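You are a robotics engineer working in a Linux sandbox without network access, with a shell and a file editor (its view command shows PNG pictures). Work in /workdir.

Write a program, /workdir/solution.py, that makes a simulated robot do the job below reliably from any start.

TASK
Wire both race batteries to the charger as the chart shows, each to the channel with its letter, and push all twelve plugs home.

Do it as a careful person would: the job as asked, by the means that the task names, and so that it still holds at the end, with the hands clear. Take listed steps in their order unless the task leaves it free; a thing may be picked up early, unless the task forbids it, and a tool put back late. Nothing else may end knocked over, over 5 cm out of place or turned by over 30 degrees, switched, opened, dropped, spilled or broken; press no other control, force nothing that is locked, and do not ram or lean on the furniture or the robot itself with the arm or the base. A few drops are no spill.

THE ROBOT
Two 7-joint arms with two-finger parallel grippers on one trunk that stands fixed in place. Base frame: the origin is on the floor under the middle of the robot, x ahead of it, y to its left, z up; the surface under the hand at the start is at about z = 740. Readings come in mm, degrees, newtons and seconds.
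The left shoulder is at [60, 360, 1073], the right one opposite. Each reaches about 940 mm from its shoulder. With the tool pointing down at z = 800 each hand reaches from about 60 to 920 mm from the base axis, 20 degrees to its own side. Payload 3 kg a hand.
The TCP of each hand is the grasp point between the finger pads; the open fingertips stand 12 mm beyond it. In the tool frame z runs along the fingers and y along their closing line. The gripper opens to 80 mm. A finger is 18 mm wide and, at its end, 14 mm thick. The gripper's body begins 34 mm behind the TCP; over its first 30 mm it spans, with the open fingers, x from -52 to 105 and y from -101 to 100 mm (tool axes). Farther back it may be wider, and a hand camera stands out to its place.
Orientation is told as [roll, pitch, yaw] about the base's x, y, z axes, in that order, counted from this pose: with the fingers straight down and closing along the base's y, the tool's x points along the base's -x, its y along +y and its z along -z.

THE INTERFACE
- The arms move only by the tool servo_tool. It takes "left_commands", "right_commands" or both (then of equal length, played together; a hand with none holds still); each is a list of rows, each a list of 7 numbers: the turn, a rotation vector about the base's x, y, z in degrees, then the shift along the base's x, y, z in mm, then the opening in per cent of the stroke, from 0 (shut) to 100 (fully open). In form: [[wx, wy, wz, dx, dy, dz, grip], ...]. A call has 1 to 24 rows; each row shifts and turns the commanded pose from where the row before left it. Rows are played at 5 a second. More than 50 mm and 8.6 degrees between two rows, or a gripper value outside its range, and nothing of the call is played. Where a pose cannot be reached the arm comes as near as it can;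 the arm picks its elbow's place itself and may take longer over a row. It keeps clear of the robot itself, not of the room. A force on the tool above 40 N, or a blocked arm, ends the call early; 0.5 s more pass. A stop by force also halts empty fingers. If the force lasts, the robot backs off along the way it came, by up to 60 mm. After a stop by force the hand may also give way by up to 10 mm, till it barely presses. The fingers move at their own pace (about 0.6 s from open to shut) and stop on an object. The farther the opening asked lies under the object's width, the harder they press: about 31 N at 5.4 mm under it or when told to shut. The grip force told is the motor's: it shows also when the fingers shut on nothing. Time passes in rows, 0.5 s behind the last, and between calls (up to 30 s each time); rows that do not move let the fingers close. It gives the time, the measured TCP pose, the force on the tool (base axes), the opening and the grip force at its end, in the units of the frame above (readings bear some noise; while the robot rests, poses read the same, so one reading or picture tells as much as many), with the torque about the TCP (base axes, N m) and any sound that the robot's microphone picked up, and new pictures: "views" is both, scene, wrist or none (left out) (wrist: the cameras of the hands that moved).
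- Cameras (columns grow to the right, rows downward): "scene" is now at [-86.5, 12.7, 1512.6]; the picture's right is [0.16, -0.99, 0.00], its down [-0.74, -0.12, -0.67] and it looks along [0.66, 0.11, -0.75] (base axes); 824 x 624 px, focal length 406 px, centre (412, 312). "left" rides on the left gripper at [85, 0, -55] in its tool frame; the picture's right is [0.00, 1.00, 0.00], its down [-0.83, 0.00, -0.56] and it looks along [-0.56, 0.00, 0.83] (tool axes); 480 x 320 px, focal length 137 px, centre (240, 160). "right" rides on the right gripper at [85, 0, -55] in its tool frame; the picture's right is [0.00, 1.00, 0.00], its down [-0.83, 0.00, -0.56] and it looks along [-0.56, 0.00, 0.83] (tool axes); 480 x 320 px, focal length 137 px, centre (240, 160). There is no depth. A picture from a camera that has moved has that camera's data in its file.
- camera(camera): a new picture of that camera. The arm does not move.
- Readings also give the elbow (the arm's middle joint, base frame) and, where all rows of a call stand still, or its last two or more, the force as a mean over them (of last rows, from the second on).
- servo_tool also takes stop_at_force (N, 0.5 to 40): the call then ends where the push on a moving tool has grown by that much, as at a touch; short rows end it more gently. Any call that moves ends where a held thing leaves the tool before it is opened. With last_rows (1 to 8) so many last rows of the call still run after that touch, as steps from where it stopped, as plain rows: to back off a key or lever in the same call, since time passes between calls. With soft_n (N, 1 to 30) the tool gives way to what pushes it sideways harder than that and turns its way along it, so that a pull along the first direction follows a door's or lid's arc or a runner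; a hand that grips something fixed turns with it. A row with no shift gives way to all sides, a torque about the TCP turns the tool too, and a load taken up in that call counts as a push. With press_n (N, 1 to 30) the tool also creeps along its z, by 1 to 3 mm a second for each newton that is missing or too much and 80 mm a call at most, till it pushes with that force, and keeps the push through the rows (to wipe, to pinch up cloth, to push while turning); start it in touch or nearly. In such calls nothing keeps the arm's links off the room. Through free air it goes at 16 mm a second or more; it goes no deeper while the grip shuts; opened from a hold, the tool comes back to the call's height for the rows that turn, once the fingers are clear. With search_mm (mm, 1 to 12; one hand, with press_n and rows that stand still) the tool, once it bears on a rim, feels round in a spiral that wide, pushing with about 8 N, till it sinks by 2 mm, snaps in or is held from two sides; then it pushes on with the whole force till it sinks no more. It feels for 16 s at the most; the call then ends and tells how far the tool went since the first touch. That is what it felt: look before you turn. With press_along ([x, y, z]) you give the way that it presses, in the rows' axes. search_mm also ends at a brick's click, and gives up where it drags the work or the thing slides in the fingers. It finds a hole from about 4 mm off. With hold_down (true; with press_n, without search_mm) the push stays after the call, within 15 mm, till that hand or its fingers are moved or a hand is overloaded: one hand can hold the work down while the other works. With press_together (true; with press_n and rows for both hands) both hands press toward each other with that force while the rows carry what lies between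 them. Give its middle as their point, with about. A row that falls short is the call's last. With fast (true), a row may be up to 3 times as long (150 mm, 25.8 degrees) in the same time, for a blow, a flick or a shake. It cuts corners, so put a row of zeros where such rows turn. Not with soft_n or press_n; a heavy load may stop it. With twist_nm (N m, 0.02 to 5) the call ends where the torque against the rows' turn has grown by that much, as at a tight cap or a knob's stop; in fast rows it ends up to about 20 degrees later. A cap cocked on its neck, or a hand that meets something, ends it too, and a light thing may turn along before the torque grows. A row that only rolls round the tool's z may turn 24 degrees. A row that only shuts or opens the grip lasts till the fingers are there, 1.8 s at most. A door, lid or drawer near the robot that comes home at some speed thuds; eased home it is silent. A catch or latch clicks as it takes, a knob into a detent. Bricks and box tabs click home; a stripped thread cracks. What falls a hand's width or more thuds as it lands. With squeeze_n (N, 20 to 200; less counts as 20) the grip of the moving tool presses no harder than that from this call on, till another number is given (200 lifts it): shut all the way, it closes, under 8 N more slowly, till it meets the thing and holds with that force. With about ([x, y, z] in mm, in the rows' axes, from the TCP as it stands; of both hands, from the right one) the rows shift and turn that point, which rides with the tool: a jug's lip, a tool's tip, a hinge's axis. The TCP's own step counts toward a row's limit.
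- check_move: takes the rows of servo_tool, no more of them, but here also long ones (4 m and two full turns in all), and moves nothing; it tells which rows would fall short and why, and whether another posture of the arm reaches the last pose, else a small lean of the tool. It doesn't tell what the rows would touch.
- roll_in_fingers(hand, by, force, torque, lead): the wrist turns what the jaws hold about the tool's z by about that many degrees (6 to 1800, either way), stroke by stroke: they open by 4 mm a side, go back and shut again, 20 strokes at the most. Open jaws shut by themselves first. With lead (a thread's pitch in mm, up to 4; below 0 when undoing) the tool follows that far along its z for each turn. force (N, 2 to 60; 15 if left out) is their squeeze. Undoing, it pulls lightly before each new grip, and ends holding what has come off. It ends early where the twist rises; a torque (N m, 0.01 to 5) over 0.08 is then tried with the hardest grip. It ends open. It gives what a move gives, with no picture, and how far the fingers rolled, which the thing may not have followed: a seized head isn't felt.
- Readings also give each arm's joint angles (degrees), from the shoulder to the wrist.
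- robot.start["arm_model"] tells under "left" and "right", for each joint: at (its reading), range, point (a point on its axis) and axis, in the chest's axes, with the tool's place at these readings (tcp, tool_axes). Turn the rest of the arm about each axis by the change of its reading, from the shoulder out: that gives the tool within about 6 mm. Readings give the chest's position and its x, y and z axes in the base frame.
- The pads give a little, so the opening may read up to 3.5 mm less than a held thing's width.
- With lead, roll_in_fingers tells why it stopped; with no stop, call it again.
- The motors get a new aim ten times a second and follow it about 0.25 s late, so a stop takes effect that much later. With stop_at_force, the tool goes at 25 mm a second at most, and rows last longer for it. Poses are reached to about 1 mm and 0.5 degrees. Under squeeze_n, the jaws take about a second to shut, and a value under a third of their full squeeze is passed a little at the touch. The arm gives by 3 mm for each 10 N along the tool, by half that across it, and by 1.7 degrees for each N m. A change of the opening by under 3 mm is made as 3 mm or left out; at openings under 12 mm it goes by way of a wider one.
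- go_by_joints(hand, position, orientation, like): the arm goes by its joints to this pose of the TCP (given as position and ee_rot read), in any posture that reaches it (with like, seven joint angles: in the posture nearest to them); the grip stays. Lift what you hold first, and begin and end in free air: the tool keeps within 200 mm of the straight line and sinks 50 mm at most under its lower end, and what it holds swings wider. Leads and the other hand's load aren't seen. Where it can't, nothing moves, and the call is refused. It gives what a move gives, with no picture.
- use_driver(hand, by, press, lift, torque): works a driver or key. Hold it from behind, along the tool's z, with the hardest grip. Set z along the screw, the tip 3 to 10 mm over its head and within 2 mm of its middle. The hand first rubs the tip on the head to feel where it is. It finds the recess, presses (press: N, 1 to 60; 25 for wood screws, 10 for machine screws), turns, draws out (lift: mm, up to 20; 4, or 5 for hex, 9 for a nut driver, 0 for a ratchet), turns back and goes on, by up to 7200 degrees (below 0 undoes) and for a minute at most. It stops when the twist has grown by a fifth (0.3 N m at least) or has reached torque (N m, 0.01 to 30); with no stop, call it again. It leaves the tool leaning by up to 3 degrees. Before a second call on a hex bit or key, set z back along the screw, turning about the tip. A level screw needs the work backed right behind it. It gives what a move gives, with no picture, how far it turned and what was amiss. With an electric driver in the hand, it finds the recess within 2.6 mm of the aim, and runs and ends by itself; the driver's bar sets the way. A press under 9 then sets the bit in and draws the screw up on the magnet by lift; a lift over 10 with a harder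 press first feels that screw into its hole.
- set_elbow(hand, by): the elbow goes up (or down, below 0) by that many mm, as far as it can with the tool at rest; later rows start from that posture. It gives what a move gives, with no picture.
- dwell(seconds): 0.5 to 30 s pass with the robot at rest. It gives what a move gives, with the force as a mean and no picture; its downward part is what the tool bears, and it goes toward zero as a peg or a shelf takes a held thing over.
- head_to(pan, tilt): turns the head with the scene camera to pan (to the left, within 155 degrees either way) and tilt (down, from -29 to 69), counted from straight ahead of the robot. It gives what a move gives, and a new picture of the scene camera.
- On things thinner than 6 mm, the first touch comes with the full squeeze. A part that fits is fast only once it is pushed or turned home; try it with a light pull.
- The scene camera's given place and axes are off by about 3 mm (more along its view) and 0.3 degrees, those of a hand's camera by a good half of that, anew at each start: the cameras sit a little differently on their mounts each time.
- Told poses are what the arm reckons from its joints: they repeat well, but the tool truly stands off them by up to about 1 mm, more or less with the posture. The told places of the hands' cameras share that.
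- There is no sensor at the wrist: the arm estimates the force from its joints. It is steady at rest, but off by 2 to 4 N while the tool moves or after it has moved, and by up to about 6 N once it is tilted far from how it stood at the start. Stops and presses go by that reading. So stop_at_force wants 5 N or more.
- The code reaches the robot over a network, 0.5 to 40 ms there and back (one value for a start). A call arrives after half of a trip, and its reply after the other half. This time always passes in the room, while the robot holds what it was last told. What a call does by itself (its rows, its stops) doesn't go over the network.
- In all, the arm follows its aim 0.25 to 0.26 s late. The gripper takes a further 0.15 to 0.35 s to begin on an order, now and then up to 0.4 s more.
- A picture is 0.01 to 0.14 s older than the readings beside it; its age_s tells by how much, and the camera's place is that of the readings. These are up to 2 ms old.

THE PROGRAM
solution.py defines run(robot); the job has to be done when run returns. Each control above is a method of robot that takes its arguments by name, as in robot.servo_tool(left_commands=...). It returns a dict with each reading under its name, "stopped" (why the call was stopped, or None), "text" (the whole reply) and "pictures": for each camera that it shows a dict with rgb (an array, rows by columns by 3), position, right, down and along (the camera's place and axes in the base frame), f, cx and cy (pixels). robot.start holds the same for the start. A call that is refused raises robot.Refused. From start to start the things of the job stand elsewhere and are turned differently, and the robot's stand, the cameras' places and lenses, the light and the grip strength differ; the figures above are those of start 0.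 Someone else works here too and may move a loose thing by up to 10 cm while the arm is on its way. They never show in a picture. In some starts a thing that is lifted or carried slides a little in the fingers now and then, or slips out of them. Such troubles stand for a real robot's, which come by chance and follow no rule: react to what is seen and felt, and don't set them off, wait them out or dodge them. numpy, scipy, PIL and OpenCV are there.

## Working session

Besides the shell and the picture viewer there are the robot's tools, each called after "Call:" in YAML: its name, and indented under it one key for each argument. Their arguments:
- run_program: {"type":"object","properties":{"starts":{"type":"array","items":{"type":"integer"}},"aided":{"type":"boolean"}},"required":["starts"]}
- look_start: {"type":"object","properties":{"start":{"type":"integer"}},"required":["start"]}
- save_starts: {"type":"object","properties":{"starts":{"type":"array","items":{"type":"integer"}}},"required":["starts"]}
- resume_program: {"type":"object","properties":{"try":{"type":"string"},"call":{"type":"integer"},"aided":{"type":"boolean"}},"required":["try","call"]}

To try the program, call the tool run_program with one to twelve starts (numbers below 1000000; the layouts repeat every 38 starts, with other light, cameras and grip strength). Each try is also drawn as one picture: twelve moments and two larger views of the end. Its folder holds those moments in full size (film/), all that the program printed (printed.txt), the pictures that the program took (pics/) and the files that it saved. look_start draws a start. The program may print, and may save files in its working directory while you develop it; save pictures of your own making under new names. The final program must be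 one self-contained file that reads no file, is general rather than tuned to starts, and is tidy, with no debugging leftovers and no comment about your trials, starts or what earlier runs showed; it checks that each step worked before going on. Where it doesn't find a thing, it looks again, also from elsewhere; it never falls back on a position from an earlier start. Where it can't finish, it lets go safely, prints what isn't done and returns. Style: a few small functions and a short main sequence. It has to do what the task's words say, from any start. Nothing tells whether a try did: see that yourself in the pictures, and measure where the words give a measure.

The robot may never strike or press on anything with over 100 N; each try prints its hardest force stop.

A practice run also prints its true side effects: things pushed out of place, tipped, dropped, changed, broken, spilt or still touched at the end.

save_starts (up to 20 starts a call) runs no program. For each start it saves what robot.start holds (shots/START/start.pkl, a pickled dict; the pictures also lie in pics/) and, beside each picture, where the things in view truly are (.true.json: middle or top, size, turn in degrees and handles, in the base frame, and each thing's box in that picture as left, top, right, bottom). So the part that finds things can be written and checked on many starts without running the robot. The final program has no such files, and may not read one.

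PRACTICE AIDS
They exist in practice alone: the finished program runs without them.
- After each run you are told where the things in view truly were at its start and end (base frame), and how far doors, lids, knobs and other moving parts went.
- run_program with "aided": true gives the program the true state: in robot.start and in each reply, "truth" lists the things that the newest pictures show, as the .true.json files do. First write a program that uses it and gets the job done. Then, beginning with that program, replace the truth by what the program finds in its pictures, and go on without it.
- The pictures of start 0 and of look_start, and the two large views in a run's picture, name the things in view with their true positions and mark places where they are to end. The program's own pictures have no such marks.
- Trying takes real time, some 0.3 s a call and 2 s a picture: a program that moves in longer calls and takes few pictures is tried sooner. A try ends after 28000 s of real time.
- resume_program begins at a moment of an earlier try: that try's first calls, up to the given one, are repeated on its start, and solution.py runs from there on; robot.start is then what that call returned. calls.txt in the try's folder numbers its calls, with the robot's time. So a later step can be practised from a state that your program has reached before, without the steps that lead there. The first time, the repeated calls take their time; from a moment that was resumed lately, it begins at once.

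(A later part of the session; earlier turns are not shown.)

```bash
cd /workdir; cat dev/p1_geo.py dev/p5_plan.py
```

```text
"""Wire two race batteries to the duo charger and push all twelve plugs home.

Each hand wires the battery on its own side. The charger ends go in first, while the other
hand holds the charger down; then the loose ends are taken with a leaning hand and stood
upright in the battery. Lengths are in mm, angles in degrees and forces in newtons.
A tool pose is (x, y, z, yaw, pitch, roll); pitch turns the tool about the fingers' closing line.
"""
import itertools
from contextlib import contextmanager
from dataclasses import dataclass, replace

import cv2
import numpy as np
from scipy import ndimage
from scipy.optimize import least_squares, minimize
from scipy.spatial.transform import Rotation

UP = np.array([0.0, 0.0, 1.0])
COLOURS = ("red", "black", "white")

# The things of the job, each in its own frame.
TABLE_HEIGHT, BOARD_THICKNESS = 740.0, 9.0
SOCKET_HEIGHT = {"A": 25.0, "B": 25.0, "charger": 32.0}
BATTERY_SOCKETS = {"red": 32.0, "white": 0.0, "black": -32.0}
CHANNEL_SOCKETS = {"A": {"red": 92.0, "black": 60.0, "white": 28.0},
                   "B": {"red": -28.0, "black": -60.0, "white": -92.0}}
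BATTERY_BOX = ((-24, -52, -25), (24, 88, 0))
TRAY_BOX = ((-30, -58, -25), (30, 94, -17))
CHARGER_BOX = ((0, -113, -32), (105, 113, 25))
CHOCK_BOX = ((-8, -124, -32), (112, 124, -22))
PLUG_BODY, PLUG_HALF_HEIGHT, PLUG_TAIL = 24.0, 5.5, 33.0
NOSE = {"red": 14.0, "black": 14.0, "white": 8.0}
CABLE_REACH = 265.0


class Trouble(Exception):
    """A step did not work."""


class Crowded(Trouble):
    """A plug has to be moved to a clear place before it can be gripped well."""


# ---------------------------------------------------------------- geometry

def turn(yaw, pitch=0.0):
    """Rotation by pitch about y, then by yaw about z."""
    a, b = np.radians(yaw), np.radians(pitch)
    ca, sa, cb, sb = np.cos(a), np.sin(a), np.cos(b), np.sin(b)
    return np.array([[ca * cb, -sa, ca * sb], [sa * cb, ca, sa * sb], [-sb, 0.0, cb]])


def tool_axes(pose):
    return Rotation.from_euler("ZXY", pose[[3, 5, 4]], degrees=True).as_matrix() * [-1, 1, -1]


def wrap(angle):
    return (angle + 180.0) % 360.0 - 180.0


def shifted(pose, by):
    return np.r_[pose[:3] + by, pose[3:]]


def raised(pose, height):
    return shifted(pose, UP * max(height - pose[2], 0))


def backed(pose, by):
    """A pose drawn back along the fingers."""
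    return shifted(pose, -by * tool_axes(pose)[:, 2])


def corners(low, high):
    return np.array(list(itertools.product(*zip(low, high))), float)


@dataclass
class Frame:
    """A place with a heading and a pitch. A plug's has its origin at the shoulder, x to the tip."""
    at: np.ndarray
    yaw: float = 0.0
    pitch: float = 0.0

    @property
    def axes(self):
        return turn(self.yaw, self.pitch)

    def outward(self, points):
        return self.at + np.asarray(points, float) @ self.axes.T

    def inward(self, points):
        return (np.asarray(points, float) - self.at) @ self.axes


@dataclass
class Box:
    frame: Frame
    low: tuple
    high: tuple

    def distance(self, points):
        local = self.frame.inward(points)
        out = np.maximum(np.subtract(self.low, local), local - self.high)
        return np.linalg.norm(np.maximum(out, 0), axis=-1) + np.minimum(out.max(-1), 0)

    def corners(self):
        return self.frame.outward(corners(self.low, self.high))


def swivelled(plug, yaw, pitch=0.0):
    """A plug turned by these angles about the middle of its body."""
    middle = Frame(plug.outward([-PLUG_BODY / 2, 0, 0]), plug.yaw + yaw, plug.pitch + pitch)
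    return replace(middle, at=middle.outward([PLUG_BODY / 2, 0, 0]))


def plug_box(plug, colour):
    return Box(plug, (-PLUG_TAIL, -6, -6), (NOSE[colour], 6, 6))


class Bench:
    """Where the batteries and the charger are, and which plugs are home."""

    def __init__(self, parts, home):
        self.parts, self.home = dict(parts), home

    @property
    def mat(self):
        return self.parts["A"].at[2] - SOCKET_HEIGHT["A"]

    @property
    def safe(self):
        """A height at which a hand clears everything on the board."""
        return self.mat + 125.0

    @property
    def board(self):
        """The middle of the mat, reckoned from the two batteries."""
        a, b = self.parts["A"], self.parts["B"]
        middle = Frame((a.at + b.at) / 2, (a.yaw + b.yaw) / 2)
        return Frame(middle.outward([86, 18, -SOCKET_HEIGHT["A"]]), middle.yaw)

    def socket(self, part, letter, colour):
        """The frame that a plug has when it is home in this socket."""
        frame = self.parts[part]
        if part == "charger":
            return Frame(frame.outward([0, CHANNEL_SOCKETS[letter][colour], 0]), frame.yaw)
        return Frame(frame.outward([0, BATTERY_SOCKETS[colour], 0]), frame.yaw + 90, 90.0)

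    def sockets(self, part):
        return [(part, letter, colour) for letter in "AB" for colour in COLOURS if part in (letter, "charger")]

    def bodies(self):
        charger = self.parts["charger"]
        return ([Box(self.parts[letter], *box) for letter in "AB" for box in (BATTERY_BOX, TRAY_BOX)]
                + [Box(charger, *CHARGER_BOX), Box(charger, *CHOCK_BOX)])

    def seated(self):
        return [Box(self.socket(*key), (-PLUG_TAIL, -6, -6), (0, 6, 6)) for key in self.home]

    def chart(self):
        return Box(Frame(self.board.outward([178, 0, -BOARD_THICKNESS]), self.board.yaw, 22.0), (0, -280, 0), (150, 280, 330))

    def obstacles(self):
        table = Box(self.board, (-300, -600, -100), (400, 600, -BOARD_THICKNESS))
        board = Box(self.board, (-156, -400, -100), (156, 400, 0))
        return [table, board, self.chart()] + self.bodies() + self.seated()


def surface(low, high, step=8.0):
    """Points on the faces of a box."""
    lines = [np.linspace(a, b, int(np.ceil((b - a) / step)) + 1) for a, b in zip(low, high)]
    grid = np.stack(np.meshgrid(*lines, indexing="ij"), -1).reshape(-1, 3)
    return grid[np.any((grid == low) | (grid == high), axis=1)]


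HAND_BODY = np.vstack([
    surface((-22, -102, -70), (22, 102, -35), 11), surface((-32, -102, -102), (32, 102, -70), 16),
    surface((-52, -35, -102), (-22, 35, -44), 12), surface((-50, -50, -210), (50, 50, -102), 25),
    Frame(np.array([84.5, 0, -55]), 0, -34).outward(surface((-13, -22, -22), (13, 22, 0))),
    surface((40, -8, -105), (90, 8, -85), 16)])
FINGER = np.vstack([surface((-9, 0, -6), (9, 14, 12), 5), surface((-10, 2, -20), (10, 21, -10)),
                    surface((-10, 4, -35), (10, 27, -24))])


def finger_points(gap):
    finger = FINGER + [0, gap / 2, 0]
    return np.vstack([finger, finger * [1, -1, 1]])


def clearance(points, poses, boxes):
    """The least distance between tool points, carried through these poses, and the boxes."""
    world = np.vstack([pose[:3] + points @ tool_axes(pose).T for pose in poses])
    return min((box.distance(world).min() for box in boxes), default=np.inf)


# ---------------------------------------------------------------- choosing grasps

RELEASE_GAP = 19.0
RAISED = 14.0  # a plug whose axis is higher above the mat than this lies on something


@dataclass(frozen=True)
class Grasp:
    """How the fingers take a plug.

    They lean toward its tip, and with flip the camera is at the tip's end. Where room is short,
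    they are rolled about the plug's axis, skewed about the upright or set farther back.
    """
    lean: float
    flip: bool = False
    roll: float = 0.0
    skew: float = 0.0
    back: float = 0.0

    @property
    def gap(self):
        return 24.0 + abs(self.skew) / 4

    def pose(self, plug):
        plug = swivelled(plug, self.skew)
        sin, cos, tilt = np.sin(np.radians(self.lean)), np.cos(np.radians(self.lean)), np.tan(np.radians(self.roll))
        height = 12 * cos + 9 * abs(sin) + (self.gap / 2 + 14) * abs(tilt) + 1.0 - PLUG_HALF_HEIGHT
        at = plug.outward([-3.5 - self.back - 12 * max(sin, 0) - 9 * cos, -height * tilt, height])
        if self.flip:
            return np.r_[at, plug.yaw + 180, self.lean - plug.pitch, -self.roll]
        return np.r_[at, plug.yaw, plug.pitch - self.lean, self.roll]

    def pick(self, hand, plug):
        return hand.wound(self.pose(plug))


@dataclass
class Plan:
    """A grasp and the pose that it brings the plug to: home in its socket or, as a detour, on a better place of the mat."""
    grasp: Grasp
    goal: np.ndarray
    detour: bool = False


CHARGER_GRASPS = [Grasp(0), Grasp(15), Grasp(0, True)]
BATTERY_GRASPS = [Grasp(20), Grasp(25), Grasp(15), Grasp(30, back=3), Grasp(43, True)]
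DETOUR_GRASPS = [Grasp(*choice) for choice in itertools.product((0, 15, 30, -15), (False, True), (0, -8, 8), (0, -15, 15, -30, 30))
                 if not (choice[2] and abs(choice[3]) > 15)]


def room(poses, gap, obstacles, clutter=()):
    """How much room the hand has to spare in these poses; below zero it is too tight."""
    if clearance(finger_points(gap), poses, [*obstacles, *clutter]) < 0.3:
        return -1.0
    return min(clearance(HAND_BODY, poses, obstacles) - 3.0, clearance(HAND_BODY, poses, clutter) * 3, 6.0)


def room_to_pick(hand, bench, grasp, plug, clutter):
    pick = grasp.pick(hand, plug)
    return room([pick], grasp.gap, bench.obstacles(), clutter) if -203 < hand.sign * pick[3] < 100 else -1.0


def seat_poses(hand, bench, key, grasp, facing, rolled=False):
    """The poses in which a grasp has a plug home in its socket.

    At a battery, roomy ones come first in which the hand lies about this many degrees from straight ahead of the plug.
    """
    socket, obstacles = bench.socket(*key), bench.obstacles()
    if key[0] == "charger":
        poses = {facing: hand.wound(grasp.pose(socket))}
    else:
        sides = range(60, 181, 15) if key[2] != "white" else [180] if rolled else [90]
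        poses = {side: grasp.pose(Frame(socket.at, socket.yaw - 90 + hand.sign * side, 87.0)) for side in sides}
    seats = []
    for side, pose in poses.items():
        pose[3] -= 180 * (1 + hand.sign) * (grasp.flip and key[0] != "charger")
        near = shifted(pose, -3.0 * socket.axes[:, 0])
        if (spare := room([near, backed(near, 12)], RELEASE_GAP, obstacles)) >= 0:
            seats.append((abs(side - facing) / 20 - spare, pose))
    return [pose for _, pose in sorted(seats, key=lambda seat: seat[0])]


def free_places(hand, bench, key, plug, clutter):
    """Places on the mat that a plug could be brought to, first those beside the charger that are near to it."""
    board, solids = bench.board, bench.bodies() + clutter
    spots = np.array(list(itertools.product(range(-100, 131, 10), range(170, 301, 10), range(-120, 121, 15))), float)
    best = [np.clip(board.inward(plug.at)[0], -20, 70), 230, 5]
    spots = spots[np.argsort(abs(spots - best) @ [0.5, 1, 1])] * [1, hand.sign, hand.sign]
    if key[0] != "charger":
        tether = board.inward(bench.socket("charger", *key[1:]).at)
        spots = spots[np.linalg.norm(spots[:, :2] - tether[:2], axis=1) < CABLE_REACH]
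    line = np.linspace([-50, 0, 0], [20, 0, 0], 8)
    for x, y, yaw in spots:
        place = Frame(board.outward([x, y, PLUG_HALF_HEIGHT]), board.yaw + yaw)
        if min(box.distance(place.outward(line)).min() for box in solids) > 12:
            yield place


def plans(hand, bench, key, plug, clutter, facing, direct):
    """Ways to bring a plug from where it lies toward its socket, the simplest first."""
    seats = {grasp: seat_poses(hand, bench, key, grasp, facing)[:2]
             for grasp in (CHARGER_GRASPS if key[0] == "charger" else BATTERY_GRASPS)}
    grasps = [grasp for grasp in seats if seats[grasp]]
    if direct and plug.at[2] < bench.mat + RAISED:
        for skew, grasp in sorted(itertools.product((0, -10, 10, -20, 20, -30, 30), grasps), key=lambda pair: abs(pair[0]) + 25 * pair[1].flip):
            if room_to_pick(hand, bench, replace(grasp, skew=skew), plug, clutter) >= 1:
                yield from (Plan(replace(grasp, skew=skew), seat) for seat in seats[grasp])
    firsts = [(abs(first.roll) / 4 + first.skew ** 2 / 100 + abs(first.lean - 5) / 20 + 3 * first.flip - min(spare, 3), first)
              for first in DETOUR_GRASPS if (spare := room_to_pick(hand, bench, first, plug, clutter)) >= 0]
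    firsts = [first for _, first in sorted(firsts, key=lambda pair: pair[0])]
    places = (place for place in free_places(hand, bench, key, plug, clutter) if np.linalg.norm(place.at - plug.at) > 12
              and any(room_to_pick(hand, bench, grasp, place, clutter) >= 3 for grasp in grasps if not grasp.flip))
    for place in itertools.islice(places, 3 if firsts else 0):
        fitting = (first for first in firsts if room_to_pick(hand, bench, replace(first, skew=0), place, clutter) >= 0)
        for first in itertools.islice(fitting, 3):
            yield Plan(first, replace(first, skew=0).pick(hand, place), detour=True)


def choose_plan(hand, bench, key, plug, clutter, facing, direct):
    """The first plan whose poses the arm can reach."""
    for plan in itertools.islice(plans(hand, bench, key, plug, clutter, facing, direct), 40):
        pick = plan.grasp.pick(hand, plug)
        if hand.reaches(*hand.route(hand.aim, pick, bench.safe), *hand.route(pick, plan.goal, bench.safe)):
            return plan
    raise Trouble("the plug lies where it cannot be gripped")
```

```bash
cd /workdir; cat dev/p4_hand.py; cat dev/dbg.py dev/build.py dev/opts.py dev/log.sh
```

```text
# ---------------------------------------------------------------- moving a hand

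class Hand:
    """One arm: its last readings, the pose that it was last told, and its moves."""

    def __init__(self, robot, side):
        self.robot, self.side = robot, side
        self.sign = 1 if side == "left" else -1
        self.mount = np.zeros(6)
        self.clicked = False
        self.read(robot.start)
        self.grip, self.aim = 100.0, np.zeros(6)
        self.resync()

    def read(self, reply):
        self.at = np.array(reply[f"{self.side}_position"], float)
        self.axes = Rotation.from_euler("xyz", reply[f"{self.side}_ee_rot"], degrees=True).as_matrix() * [-1, 1, -1]
        self.gap = reply[f"{self.side}_finger_gap"]
        self.force = np.array(reply[f"{self.side}_wrist_force"], float)
        self.clicked |= "snap" in str(reply.get("heard"))
        self.clock = reply["clock"]  #dbg
        if reply.get("heard") not in (None, "snap") or (reply.get("stopped") and "as much as was asked" not in reply["stopped"]): note("  !", self.side, reply["clock"], "heard", reply.get("heard"), str(reply.get("stopped"))[11:85], self.at, self.force)  #dbg

    def resync(self):
        """Take the measured pose as the one that the next rows start from."""
        yaw, roll, pitch = Rotation.from_matrix(self.axes * [-1, 1, -1]).as_euler("ZXY", degrees=True)
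        self.aim = np.r_[self.at, self.aim[3] + wrap(yaw - self.aim[3]), pitch, roll]

    def wound(self, pose):
        """The same pose, with its yaw counted within the wrist's range."""
        middle = -60.0 * self.sign
        return np.r_[pose[:3], middle + wrap(pose[3] - middle), pose[4:]]

    def steps(self, path, pace, swing=7.0):
        poses = []
        for start, end in zip([self.aim, *path], path):
            change = end - start
            count = int(np.ceil(max(np.linalg.norm(change[:3]) / pace, np.linalg.norm(change[3:]) / swing, 0.1)))
            poses += [start + change * k / count for k in range(1, count + 1)]
        return poses

    def commands(self, poses):
        rows, at, axes = [], self.aim[:3], tool_axes(self.aim)
        for pose in poses:
            turned = Rotation.from_matrix(tool_axes(pose) @ axes.T).as_rotvec(degrees=True)
            rows.append(np.r_[turned, pose[:3] - at, self.grip].tolist())
            at, axes = pose[:3], tool_axes(pose)
        return {f"{self.side}_commands": rows}

    def reaches(self, *path):
        reply = self.robot.check_move(**self.commands(self.steps(path, 400.0, 70.0)[:24]))
        if "every row is in reach" not in reply["text"]: note("   unreachable", reply["text"][:110])  #dbg
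        return "every row is in reach" in reply["text"]

    def play(self, poses, **options):
        """Go through these poses, one to a row. Returns whether nothing stopped the hand."""
        for first in range(0, len(poses), 24):
            part = poses[first:first + 24]
            reply = self.robot.servo_tool(**self.commands(part), **options)
            self.read(reply)
            self.aim = part[-1]
            off = np.degrees(Rotation.from_matrix(self.axes @ tool_axes(self.aim).T).magnitude())
            if reply["stopped"] or "press_n" in options or np.linalg.norm(self.at - self.aim[:3]) > 14 or off > 5:
                if not reply["stopped"] and "press_n" not in options: note("   short", self.aim, self.at, round(off, 1))  #dbg
                self.resync()
                return False
        return True

    def move(self, *path, pace=40.0):
        if not self.play(self.steps(path, pace, swing=min(7.0, 0.45 * pace))):
            raise Trouble(f"the {self.side} hand was stopped on its way")

    def settle(self, pose):
        """Go to a pose and take out what the arm misses it by."""
        self.move(pose, pace=20.0)
        if np.linalg.norm(pose[:3] - self.at) > 0.4:
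            self.move(shifted(self.aim, pose[:3] - self.at))

    def feel(self, shift, force, pace=3.0):
        """Shift the tool slowly till it meets this force. Returns whether it went the whole way."""
        return self.play(self.steps([shifted(self.aim, shift)], pace), stop_at_force=force)

    def lean(self, shift, helper=None):
        """Shift the aim against what stops the tool. A helper keeps its own push only if it gets rows too."""
        rows = self.commands([shifted(self.aim, shift)]) | (helper.commands([helper.aim]) if helper else {})
        reply = self.robot.servo_tool(**rows)
        self.read(reply)
        self.aim = shifted(self.aim, shift)
        if reply["stopped"]:
            self.resync()
        return not reply["stopped"]

    def relax(self):
        self.lean(self.at - self.aim[:3])

    def press(self, direction, force, **options):
        self.play([self.aim] * 3, press_n=force, press_along=[float(part) for part in direction], **options)

    def jaws(self, gap):
        self.grip = gap / 0.8
        self.play([self.aim])

    def look(self):
        self.play([self.aim])
        return View(self.robot.camera(camera=self.side)["pictures"][self.side], self)

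    def rise(self, height):
        """Go up to a height in free air. Where a lead catches the hand, slip out of it sideways."""
        for heading in (90, 180, -90, 0):
            if self.aim[2] > height - 1 or self.feel(UP * (height - self.aim[2]), 9.0, pace=5.0):
                return self.resync()
            note("   caught", self.clock, self.at, self.force)  #dbg
            self.feel(-12 * UP, 9.0, pace=5.0)
            self.feel(45 * turn(heading * self.sign)[:, 0], 9.0, pace=5.0)
        raise Trouble(f"the {self.side} hand is caught")

    def travel(self, pose, height, pace=40.0):
        """Go to a pose by way of a safe height."""
        self.move(*self.route(self.aim, pose, height), pace=pace)

    @staticmethod
    def route(start, end, height):
        return [raised(start, height), raised(end, height), end]


# ---------------------------------------------------------------- development aids
import pickle
from PIL import Image
np.set_printoptions(suppress=True, precision=1, linewidth=250)
DEBUG, OPT, COUNT, STATE = [], {}, [0], {}
def note(*a): print(*a, flush=True)
def show(view, loose, hand):
    s = 2; im = cv2.resize(view.rgb.astype('u1'), None, fx=s, fy=s, interpolation=cv2.INTER_CUBIC)
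    truth = [t for t in STATE.get('truth') or [] if t['name'].endswith('plug')]
    out = []
    for colour, found in loose.items():
        for score, p in found:
            for pts in plug_shapes(colour):
                h = cv2.convexHull((((view.pixel(p.outward(pts)) + .5) * s - .5) * 16).astype(np.int32)); cv2.polylines(im, [h], True, (0, 255, 255), 1, cv2.LINE_AA, 4)
            c = p.outward([-9.5 if colour != 'white' else -12.5, 0, 0]); rel = STATE['bench'].board.inward(c)
            txt = '%s %.2f (%.0f %.0f %.0f) h%.0f p%.0f' % (colour[0], score, *rel, wrap(p.yaw), p.pitch)
            T = [t for t in truth if colour in t['name']]
            if T:
                t = min(T, key=lambda t: np.linalg.norm(c - t['centre'])); e = c - t['centre']
                txt += ' e(%.0f %.0f %.0f)' % tuple(e)
            out.append(txt)
    COUNT[0] += 1; note('  see#%d' % COUNT[0], hand.clock, ' | '.join(out))
    Image.fromarray(im).save('see%03d.jpg' % COUNT[0], quality=85)
    v = View.__new__(View); v.__dict__.update(view.__dict__); v.rgb = view.rgb.astype('u1'); v.signs = None
    b = STATE['bench']
    pickle.dump(dict(view=v.__dict__, parts={k: (f.at, f.yaw) for k, f in b.parts.items()}, home=set(b.home), sign=hand.sign, truth=truth, all=STATE.get('truth')), open('see%03d.pkl' % COUNT[0], 'wb'))
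    DEBUG.clear()
class Spy:
    def __init__(s, robot): s.r = robot; s.start = robot.start; s.Refused = robot.Refused
    def __getattr__(s, name):
        def call(**k):
            r = getattr(s.r, name)(**k)
            if name == 'camera': STATE['truth'] = r.get('truth')
            return r
        return call
def spy(hand, key, seat):
    """picture from the hand and truth of the held plug against its socket"""
    key = STATE['key'] = key or STATE['key']
    view = View(hand.robot.camera(camera=hand.side)["pictures"][hand.side], hand); show(view, {}, hand)
    T = [t for t in STATE.get('truth') or [] if t['name'] == key[2] + ' plug']
    if T:
        want = STATE['bench'].socket(*key).outward([-9.5 if key[2] != 'white' else -12.5, 0, 0]) + hand.at - seat[:3]
        t = min(T, key=lambda t: np.linalg.norm(want - t['centre']))
        note('   held: truth-want', (t['centre'] - want).round(0), 'tilt', t.get('tilt'), 'yaw', t.get('yaw'))
_run = run
def run(robot):
    key = tuple(robot.start['left_position']) + tuple(robot.start['right_position'])
    for k, o in OPTIONS:
        if k is None or np.abs(np.subtract(k, key)).max() < 0.6: OPT.update(o)
    note('options', OPT)
    _run(Spy(robot))
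    print(' ' * 1500)
def restore(robot, pkl, side):
    """hand, bench from a saved view"""
    d = pickle.load(open('/workdir/runs/' + pkl, 'rb')); robot.start = robot.dwell(seconds=0.5)
    bench = STATE['bench'] = Bench({k: Frame(*v) for k, v in d['parts'].items()}, set(d['home']))
    h = Hand(robot, side); h.aim = h.wound(h.aim); at, axes = d['view']['told']
    h.mount[:] = np.r_[(d['view']['at'] - at) @ axes, Rotation.from_matrix(axes.T @ d['view']['axes']).as_rotvec(degrees=True)]
    return h, bench
def truth(robot, side, name):
    return [(t['centre'], t['yaw'], t['tilt']) for t in robot.camera(camera=side)['truth'] if t['name'] == name]
"""python3 dev/build.py [final] ; options per start from dev/opts.py"""
import sys,glob,pickle,re
src=''.join(open(f).read() for f in sorted(glob.glob('/workdir/dev/p[1-9]_*.py')))
if sys.argv[1:]==['final']:
    src=''.join(l for l in src.splitlines(True) if '#dbg' not in l)
else:
    ns={}; exec(open('/workdir/dev/opts.py').read(),ns); O=[]
    for k,o in ns['OPTS'].items():
        if k is None: O.append((None,o)); continue
        s=pickle.load(open(f'/workdir/shots/{k%38}/start.pkl','rb')); O.append((tuple(s['left_position'])+tuple(s['right_position']),o))
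    src+=open('/workdir/dev/dbg.py').read()+'OPTIONS = %r\n'%O
compile(src,'solution.py','exec'); open('/workdir/solution.py','w').write(src); print(len(src.splitlines()),'lines')
OPTS={k:{'sides':'A' if k%2 else 'B','tries':4} for k in range(1,13)}
#!/bin/bash
# compact log of a run: dev/log.sh NAME [width] [extra pattern to drop]
sed -e 's/np.float64//g; s/, 0.0, 0, 0.0)/)/g; s/False/F/g; s/True/T/g; s/array(//g; s/  */ /g; s/heard None //; s/row [0-9]* (\(left\|right\) hand): //; s/it sank and bears again.*; th[e]* /sank /; s/\.\([] ]\)/\1/g; s/\[ /[/g; s/ p-\?0 / /g; s/truth-want //' runs/$1/printed.txt | grep -v '^ *$' | grep -v '^ see#[0-9]* [0-9.]* *$' | grep -v "^ step\|^options\|^survey\|^ hold\|sank${3:+\|$3}" | uniq | cut -c1-${2:-170}
```

```bash
cd /workdir; cat dev/p2_view.py dev/p3_plug.py; ls runs/031_start1 | head -20; cat dev/moved.py
```

```text
# ---------------------------------------------------------------- pictures

class View:
    """A picture and its camera. A hand's picture also knows the tool's pose and the finger gap."""

    def __init__(self, picture, hand=None):
        self.rgb = np.asarray(picture["rgb"], np.float32)
        self.f, self.centre = picture["f"], np.array([picture["cx"], picture["cy"]]) - 0.5
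        self.told = (np.array(picture["position"], float),
                     np.stack([picture["right"], picture["down"], picture["along"]], 1))
        self.at, self.axes = self.told
        self.signs = None
        if hand is not None:
            self.tcp, self.tool, self.gap = hand.at, hand.axes, hand.gap
            self.correct(hand.mount)

    def correct(self, mount):
        """Allow for the camera's shift and turn on its mount, both in the camera's own axes."""
        at, axes = self.told
        self.at = at + axes @ mount[:3]
        self.axes = axes @ Rotation.from_rotvec(mount[3:], degrees=True).as_matrix()

    def pixel(self, points):
        local = (points - self.at) @ self.axes
        return self.centre + self.f * local[..., :2] / np.maximum(local[..., 2:], 5.0)

    def sample(self, image, points):
        """The image's values where a grid of points appears; zero outside the picture."""
        pixel = np.clip(self.pixel(points), -9, 9999).astype(np.float32)
        return cv2.remap(image, pixel[..., 0], pixel[..., 1], cv2.INTER_LINEAR)

    def cover(self, *shapes):
        """The pixels that these convex shapes hide."""
        mask = np.zeros(self.rgb.shape[:2], np.uint8)
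        for points in shapes:
            cv2.fillConvexPoly(mask, cv2.convexHull(np.rint(self.pixel(points)).astype(np.int32)), 1)
        return mask > 0

    def own_hand(self, margin=2.0):
        side = self.gap / 2
        finger = np.vstack([corners((-9 - margin, side - 1, -8), (9 + margin, side + 14 + margin, 12 + margin)),
                            corners((-11, side + 3, -36), (11, side + 28, -30))])
        shapes = (finger, finger * [1, -1, 1], corners((-25, -104, -50), (23, 104, -34)))
        return self.cover(*[self.tcp + shape @ self.tool.T for shape in shapes])


def plane(frame, xs, ys):
    """A grid of points in a frame's x-y plane; rows run along x."""
    x, y = np.meshgrid(xs, ys, indexing="ij")
    return frame.outward(np.stack([x, y, 0 * x], -1))


def spot_batteries(view, mat):
    """Rough frames of both batteries from a wide view: the nearest blue and green bars."""
    grid = plane(Frame(UP * (mat + SOCKET_HEIGHT["A"])), np.arange(300, 1000, 3), np.arange(-700, 700, 3))
    r, g, b = np.moveaxis(np.log(view.sample(view.rgb, grid) + 8), -1, 0)
    found = {}
    for letter, mask in (("A", (b - r > 0.55) & (b - g > 0.2)), ("B", (g - r > 0.5) & (g - b > 0.3))):
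        labels, count = ndimage.label(ndimage.binary_closing(mask, iterations=2))
        blobs = [grid[labels == k] for k in range(1, count + 1)]
        bars = [blob.mean(0) for blob in blobs if 250 < len(blob) < 1400 and np.ptp(blob[:, 1]) > 100]
        if not bars:
            return None
        found[letter] = min(bars, key=lambda point: point[0])
    across = found["A"] - found["B"]
    if not 130 < np.linalg.norm(across) < 260:
        return None
    yaw = (np.degrees(np.arctan2(across[1], across[0])) % 180.0) - 90.0
    return {letter: Frame(Frame(point, yaw).outward([10, -16, 0]), yaw) for letter, point in found.items()}


PAINT = {"red": (160, 35, 30), "black": (20, 20, 22), "white": (178, 180, 177),
         "A": (33, 80, 142), "B": (32, 110, 52), "charger": (36, 41, 48)}


def socket_pattern(part, colour, step):
    """How a socket looks from straight in front; columns run along the slot."""
    line = (np.arange(4 * int(19 / step)) + 0.5) * step / 4
    along, across = np.meshgrid(line - line.mean(), line - line.mean())
    radius = np.hypot(along, across)
    image = np.full(radius.shape + (3,), PAINT[part], np.float32)
    image[radius < 8.0] = PAINT["white"]
    if colour == "white":
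        image[(abs(along) < 5.2) & (abs(across) < 3.0)] = PAINT["black"]
    else:
        image[(radius < 7.6) & (radius > 3.1)] = PAINT[colour]
        image[radius < 2.5] = PAINT["black"]
    return cv2.GaussianBlur(cv2.resize(image, None, fx=0.25, fy=0.25, interpolation=cv2.INTER_AREA), (0, 0), 0.6 / step)


def socket_match(view, socket, part, colour, reach, step=0.5):
    """How well a socket's pattern fits at each point of its face within reach, and those points."""
    pattern = socket_pattern(part, colour, step)
    line = np.arange(len(pattern) + 2 * int(reach / step)) * step
    along, across = np.meshgrid(line - line.mean(), line - line.mean())
    grid = socket.outward(np.stack([0 * along, along, across], -1))
    match = cv2.matchTemplate(view.sample(view.rgb, grid), pattern, cv2.TM_CCOEFF_NORMED)
    return match, ndimage.uniform_filter(grid, (2, 2, 1))[len(pattern) // 2:, len(pattern) // 2:]


def sight_socket(view, socket, part, colour, reach):
    """The pixel of a socket's middle, or None where it is not plainly seen."""
    sight = socket.at - view.at
    if sight @ socket.axes[:, 0] < 0.33 * np.linalg.norm(sight) or np.linalg.norm(sight) > 270:
        return None
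    match, grid = socket_match(view, socket, part, colour, reach)
    row, column = np.unravel_index(match.argmax(), match.shape)
    if match.max() < 0.72 or min(row, column) == 0 or max(row, column) == len(match) - 1:
        return None
    point = grid[row, column].copy()
    for (before, best, after), way in ((match[row - 1:row + 2, column], grid[1, 0] - grid[0, 0]),
                                       (match[row, column - 1:column + 2], grid[0, 1] - grid[0, 0])):
        point += way * 0.5 * (before - after) / min(before - 2 * best + after, -1e-6)
    return view.pixel(point)


def marks(bench, part):
    """The empty sockets of a part that stand out from their ground."""
    return [key for key in bench.sockets(part) if key not in bench.home and (part, key[2]) != ("charger", "black")]


def search_part(bench, part, view, reach):
    """Move a part's frame to where its red and white sockets fit best, within reach of where it was."""
    start = bench.parts[part]
    redness = np.log(view.rgb[..., 0] + 8) - np.log(view.rgb[..., 1] + 8)
    maps = {"red": np.clip(redness / 0.6, 0, 1), "black": np.clip(1 - view.rgb.max(-1) / 80, 0, 1),
            "white": np.clip(view.rgb.min(-1) / 110, 0, 1)}
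    ring = [(np.cos(a), np.sin(a)) for a in np.arange(8) * np.pi / 4]
    line = np.arange(-reach, reach + 1, 1.5)
    shifts = plane(Frame(np.zeros(3)), line, line)
    best = (-np.inf, start)
    for yaw in start.yaw + np.arange(-6, 7, 2.0):
        bench.parts[part] = Frame(start.at, yaw)
        score = 0
        for key in marks(bench, part):
            socket = bench.socket(*key)
            for (radius, weight), (c, s) in itertools.product(((6.0, 1.0), (10.5, -1.0)), ring):
                score = score + weight * view.sample(maps[key[2]], socket.outward([0, radius * c, radius * s]) + shifts)
        if np.max(score) > best[0]:
            best = (np.max(score), Frame(start.at + shifts.reshape(-1, 3)[np.argmax(score)], yaw))
    bench.parts[part] = best[1]


def fit_parts(bench, groups, views, mount=None, reach=6.0):
    """Move each group of parts as one piece to fit its sockets in these views.

    Given a mount, fit it and the mat's height too. Returns how many sightings of each group agree with the fit.
    """
    sightings = [(view, key, sight_socket(view, bench.socket(*key), part, key[2], reach))
                 for view in views for part in bench.parts for key in marks(bench, part)]
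    sightings = [sighting for sighting in sightings if sighting[2] is not None]
    before = dict(bench.parts)
    spread = np.array([12.0, 8.0, 1.5] * len(groups) + ([] if mount is None else [2, 2, 2.5, 0.25, 0.25, 0.25, 4]))
    start = np.zeros(len(spread))
    if mount is not None:
        start[-7:-1] = mount

    def misfit(values):
        rise = 0.0 if mount is None else values[-1]
        for group, (x, y, yaw) in zip(groups, values[:3 * len(groups)].reshape(-1, 3)):
            middle = np.mean([before[part].at for part in group], axis=0)
            moved = Frame(middle + [x, y, rise], yaw)
            bench.parts.update({part: Frame(moved.outward(before[part].at - middle), before[part].yaw + yaw) for part in group})
        if mount is not None:
            mount[:] = values[-7:-1]
            for view in views:
                view.correct(mount)
        errors = [(view.pixel(bench.socket(*key).at) - pixel) / 0.4 for view, key, pixel in sightings]
        return np.concatenate(errors + [values / spread])

    errors = misfit(least_squares(misfit, start, loss="soft_l1").x)[:2 * len(sightings)].reshape(-1, 2)
    agree = [key[0] for (_, key, _), error in zip(sightings, errors) if np.linalg.norm(error) < 4]
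    DEBUG.append(("fit", [(key[0][0] + key[1] + key[2][0], (0.4 * error).round(1).tolist()) for (_, key, _), error in zip(sightings, errors)]))  #dbg
    return [sum(part in group for part in agree) for group in groups]


# ---------------------------------------------------------------- finding plugs

def on_board(view, bench, low, high):
    """The pixels whose rays meet the mat's plane between these bounds."""
    rows, columns = np.indices(view.rgb.shape[:2])
    rays = np.dstack([columns - view.centre[0], rows - view.centre[1], np.full(rows.shape, view.f)]) @ view.axes.T
    points = bench.board.inward(view.at + rays * (view.at[2] - bench.mat) / np.maximum(-rays[..., 2:], 1e-3))
    return np.all((points[..., :2] > low) & (points[..., :2] < high), axis=-1)


def colour_signs(view, bench):
    """For each plug colour and for gold, an image from -1 (not that colour) to 1; 0 where it can't be told."""
    if view.signs is None:
        log = np.log(view.rgb + 6)
        hand = view.own_hand()
        bodies = view.cover(*[box.corners() for box in bench.bodies() + bench.seated()])
        mat = on_board(view, bench, (-140, -380), (140, 380)) & ~(hand | bodies)
        log -= np.median(log[mat if mat.sum() > 500 else ~hand], axis=0)
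        soft = cv2.GaussianBlur(log, (0, 0), 1.0)
        plain = ((np.ptp(soft, axis=-1) < 0.09) & (abs(soft.mean(-1)) < 0.5) & ~(hand | bodies)).astype(np.float32)
        light = cv2.GaussianBlur(plain * log.mean(-1), (0, 0), 12) / (cv2.GaussianBlur(plain, (0, 0), 12) + 0.01)
        r, g, b = np.moveaxis(log, -1, 0) - light
        tint = soft[..., 0] - soft[..., 1]
        signs = {"red": (r - g - 0.5) / 0.3,
                 "black": np.min([(9 * np.clip(tint, -0.025, 0.08) - g - 0.58) / 0.25, (-0.1 - g) / 0.12, (0.35 - r + g) / 0.1], 0),
                 "white": np.minimum((r - 0.6 * b - 0.09) / 0.09, (0.42 - np.maximum(r - b, r - g)) / 0.1),
                 "gold": np.minimum(r - b - 0.28, g - b - 0.17) / 0.15}
        view.signs = {name: np.where(hand | bodies, 0, np.clip(sign, -1, 1)).astype(np.float32)
                      for name, sign in signs.items()}
    return view.signs


def plug_shapes(colour):
    """The convex pieces of a plug: body, tail, a stub of cable and nose."""
    ring = np.array([(0, np.cos(a), np.sin(a)) for a in np.arange(6) * np.pi / 3])
    body = corners((-PLUG_BODY, -6, -PLUG_HALF_HEIGHT), (0, 6, PLUG_HALF_HEIGHT))
    tail = np.vstack([3.8 * ring - [PLUG_BODY, 0, 0], 2.4 * ring - [PLUG_TAIL, 0, 0]])
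    cable = np.vstack([1.6 * ring - [PLUG_TAIL, 0, 0], 1.6 * ring - [PLUG_TAIL + 15, 0, 0]])
    if colour == "white":
        return body, tail, cable, corners((0, -4.6, -2.7), (NOSE[colour], 4.6, 2.7))
    return body, tail, cable, np.vstack([2 * ring, 2 * ring + [NOSE[colour] - 0.5, 0, 0]])


def coverage(outline, pixels):
    """How much of each pixel lies inside the convex hull of some image points."""
    hull = cv2.convexHull(outline.astype(np.float32))[:, 0].astype(float)
    edges = np.roll(hull, -1, 0) - hull
    normals = edges[:, ::-1] * [-1, 1] / (np.linalg.norm(edges, axis=1, keepdims=True) + 1e-9)
    depth = (pixels @ normals.T - (hull * normals).sum(1)).min(1)
    return np.clip(0.5 + depth / 1.5, 0, 1)


def plug_scorer(view, bench, colour, near):
    """A function that tells which share of a plug's outline in this view is filled with the right colours.

    A patch of the colour that is much wider than a plug scores less.
    """
    signs, shapes = colour_signs(view, bench), plug_shapes(colour)
    region = view.cover(near.outward(corners((-56, -17, -9), (24, 17, 15))))
    pixels = np.argwhere(region)[:, ::-1].astype(float)
    own, gold = signs[colour][region], signs["gold"][region]
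    full = cv2.contourArea(cv2.convexHull(view.pixel(near.outward(shapes[0])).astype(np.float32))) * 1.25 + 1
    beside = near.outward(np.linspace([(-24, y, 0) for y in (-36, -14, 14, 36)], [(0, y, 0) for y in (-36, -14, 14, 36)], 12))
    spill = np.maximum(view.sample(signs[colour], beside), 0).mean(0).reshape(2, 2).min(1).max()

    def score(plug):
        body, tail, cable, nose = (coverage(view.pixel(plug.outward(points)), pixels) for points in shapes)
        rest = np.maximum(np.maximum(body, tail), 0.7 * cable)
        if colour == "white":
            return np.maximum(rest, nose) @ own / full - spill
        return (rest @ own + 2.5 * np.maximum(nose - rest, 0) @ gold) / full - spill
    return score


def fit_plug(views, bench, colour, guess):
    """The frame near a guess in which a plug fits these views best, and its score in each of them."""
    scorers = [plug_scorer(view, bench, colour, guess) for view in views]
    stiff = 0.002 if len(views) > 1 else 0.05

    def plug_at(v):
        return swivelled(replace(guess, at=guess.at + v[:3]), 3 * v[3], 3 * v[4])

    def cost(v):
        return stiff * (np.hypot(v[2], 0.5) + np.hypot(v[4], 0.5)) - np.mean([score(plug_at(v)) for score in scorers])

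    simplex = np.vstack([np.zeros(5), 2.0 * np.eye(5)])
    best = minimize(cost, np.zeros(5), method="Nelder-Mead",
                    options={"initial_simplex": simplex, "xatol": 0.1, "fatol": 1e-3, "maxfev": 300})
    plug = plug_at(best.x)
    return plug, [score(plug) for score in scorers]


def plug_guesses(view, bench, colour, centre, reach, height):
    """Frames where a plug of this colour may lie, the likeliest first."""
    line = np.arange(-reach, reach + 1, 1.5)
    grid = plane(Frame(np.r_[centre[:2], height]), line, line)
    signs = colour_signs(view, bench)
    own, gold = ((view.sample(signs[name], grid) + 1) * (view.sample(abs(signs[name]) + 1, grid) > 1) / 2
                 for name in (colour, "gold"))
    offsets = plane(Frame(np.zeros(3)), *[np.arange(-33, 34, 1.5)] * 2)
    yaws, scores = np.arange(0, 360, 10.0), []
    for yaw in yaws:
        x, y, _ = np.moveaxis(offsets @ turn(yaw), -1, 0)
        zones = ((abs(x) < 11) & (abs(y) < 5.5), (abs(x) < 12) & (abs(abs(y) - 13) < 2.5), (abs(x + 21) < 8) & (abs(y) < 2),
                 (abs(x + 25) < 5) & (abs(abs(y) - 6.5) < 1.5), (abs(x - 27) < 4) & (abs(y) < 4), (abs(x - 19) < 6) & (abs(y) < 2))
        body, flanks, tail, neck, ahead, pin = (zone.astype(np.float32) / zone.sum() for zone in zones)
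        score = cv2.filter2D(own, -1, body - 0.5 * flanks + 0.15 * (tail - neck - ahead))
        scores.append(score if colour == "white" else score + cv2.filter2D(gold, -1, 0.25 * pin))
    best, which = np.max(scores, 0), np.argmax(scores, 0)
    x, y, _ = np.moveaxis(bench.board.inward(grid), -1, 0)
    peaks = np.argwhere((best == ndimage.maximum_filter(best, 11)) & (best > 0.5) & (x > -165) & (x < 148) & (abs(y) < 430))
    peaks = sorted(map(tuple, peaks), key=lambda peak: -best[peak])[:6]
    return [Frame(grid[peak], yaws[which[peak]]) for peak in peaks]


def find_plugs(view, bench, colour, centre, reach):
    """The loose plugs of one colour that a view shows within reach of a point, each with its score."""
    found = []
    for middle in plug_guesses(view, bench, colour, centre, reach, bench.mat + PLUG_HALF_HEIGHT):
        shoulder = PLUG_BODY / 2 - (NOSE[colour] / 3 if colour == "white" else 0)
        guesses = [Frame(Frame(middle.at, yaw).outward([shoulder, 0, 0]), yaw) for yaw in (middle.yaw, middle.yaw + 180)]
        fits = [fit_plug([view], bench, colour, guess) for guess in guesses
                if plug_scorer(view, bench, colour, guess)(guess) > -0.1]
        if fits:
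            plug, (score,) = max(fits, key=lambda fit: fit[1])
            DEBUG.append(("plug", colour, plug.outward([-9.5 if colour != "white" else -12.5, 0, 0]).round(1), round(wrap(plug.yaw)), np.round([f[1][0] for f in fits], 2).tolist()))  #dbg
            if score > 0.42 and abs(bench.board.inward(plug.at)[0]) < 162 and all(np.linalg.norm(plug.at - other.at) > 9 for _, other in found):
                found.append((score, plug))
    return found
calls.txt
film
film.png
pics
printed.txt
see001.jpg
see001.pkl
see002.jpg
see002.pkl
see003.jpg
see003.pkl
see004.jpg
see004.pkl
see005.jpg
see005.pkl
see006.jpg
see006.pkl
see007.jpg
see007.pkl
see008.jpg
import pickle,glob,sys,re,numpy as np
for run in sys.argv[1:]:
    log=open(f'runs/{run}/printed.txt').read(); T={int(a):float(b) for a,b in re.findall(r'see#(\d+) ([\d.]+)',log)}
    last={}; print(run)
    for f in sorted(glob.glob(f'runs/{run}/see*.pkl')):
        n=int(f[-7:-4]); d=pickle.load(open(f,'rb')); y0=d['parts']['charger'][0][1]
        for t in d['all'] or []:
            if t['name'].endswith('lead'):
                k=(t['name'].split()[0],'A' if t['centre'][1]>y0 else 'B'); c=np.array(t['centre'])
                if abs(c[1]-y0)<170: continue
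                if k in last and np.linalg.norm(c-last[k][0])>4: print('  ',k,'t',last[k][1],'->',T.get(n),(c-last[k][0]).round(),'top',t['top_z'])
                last[k]=(c,T.get(n))
```

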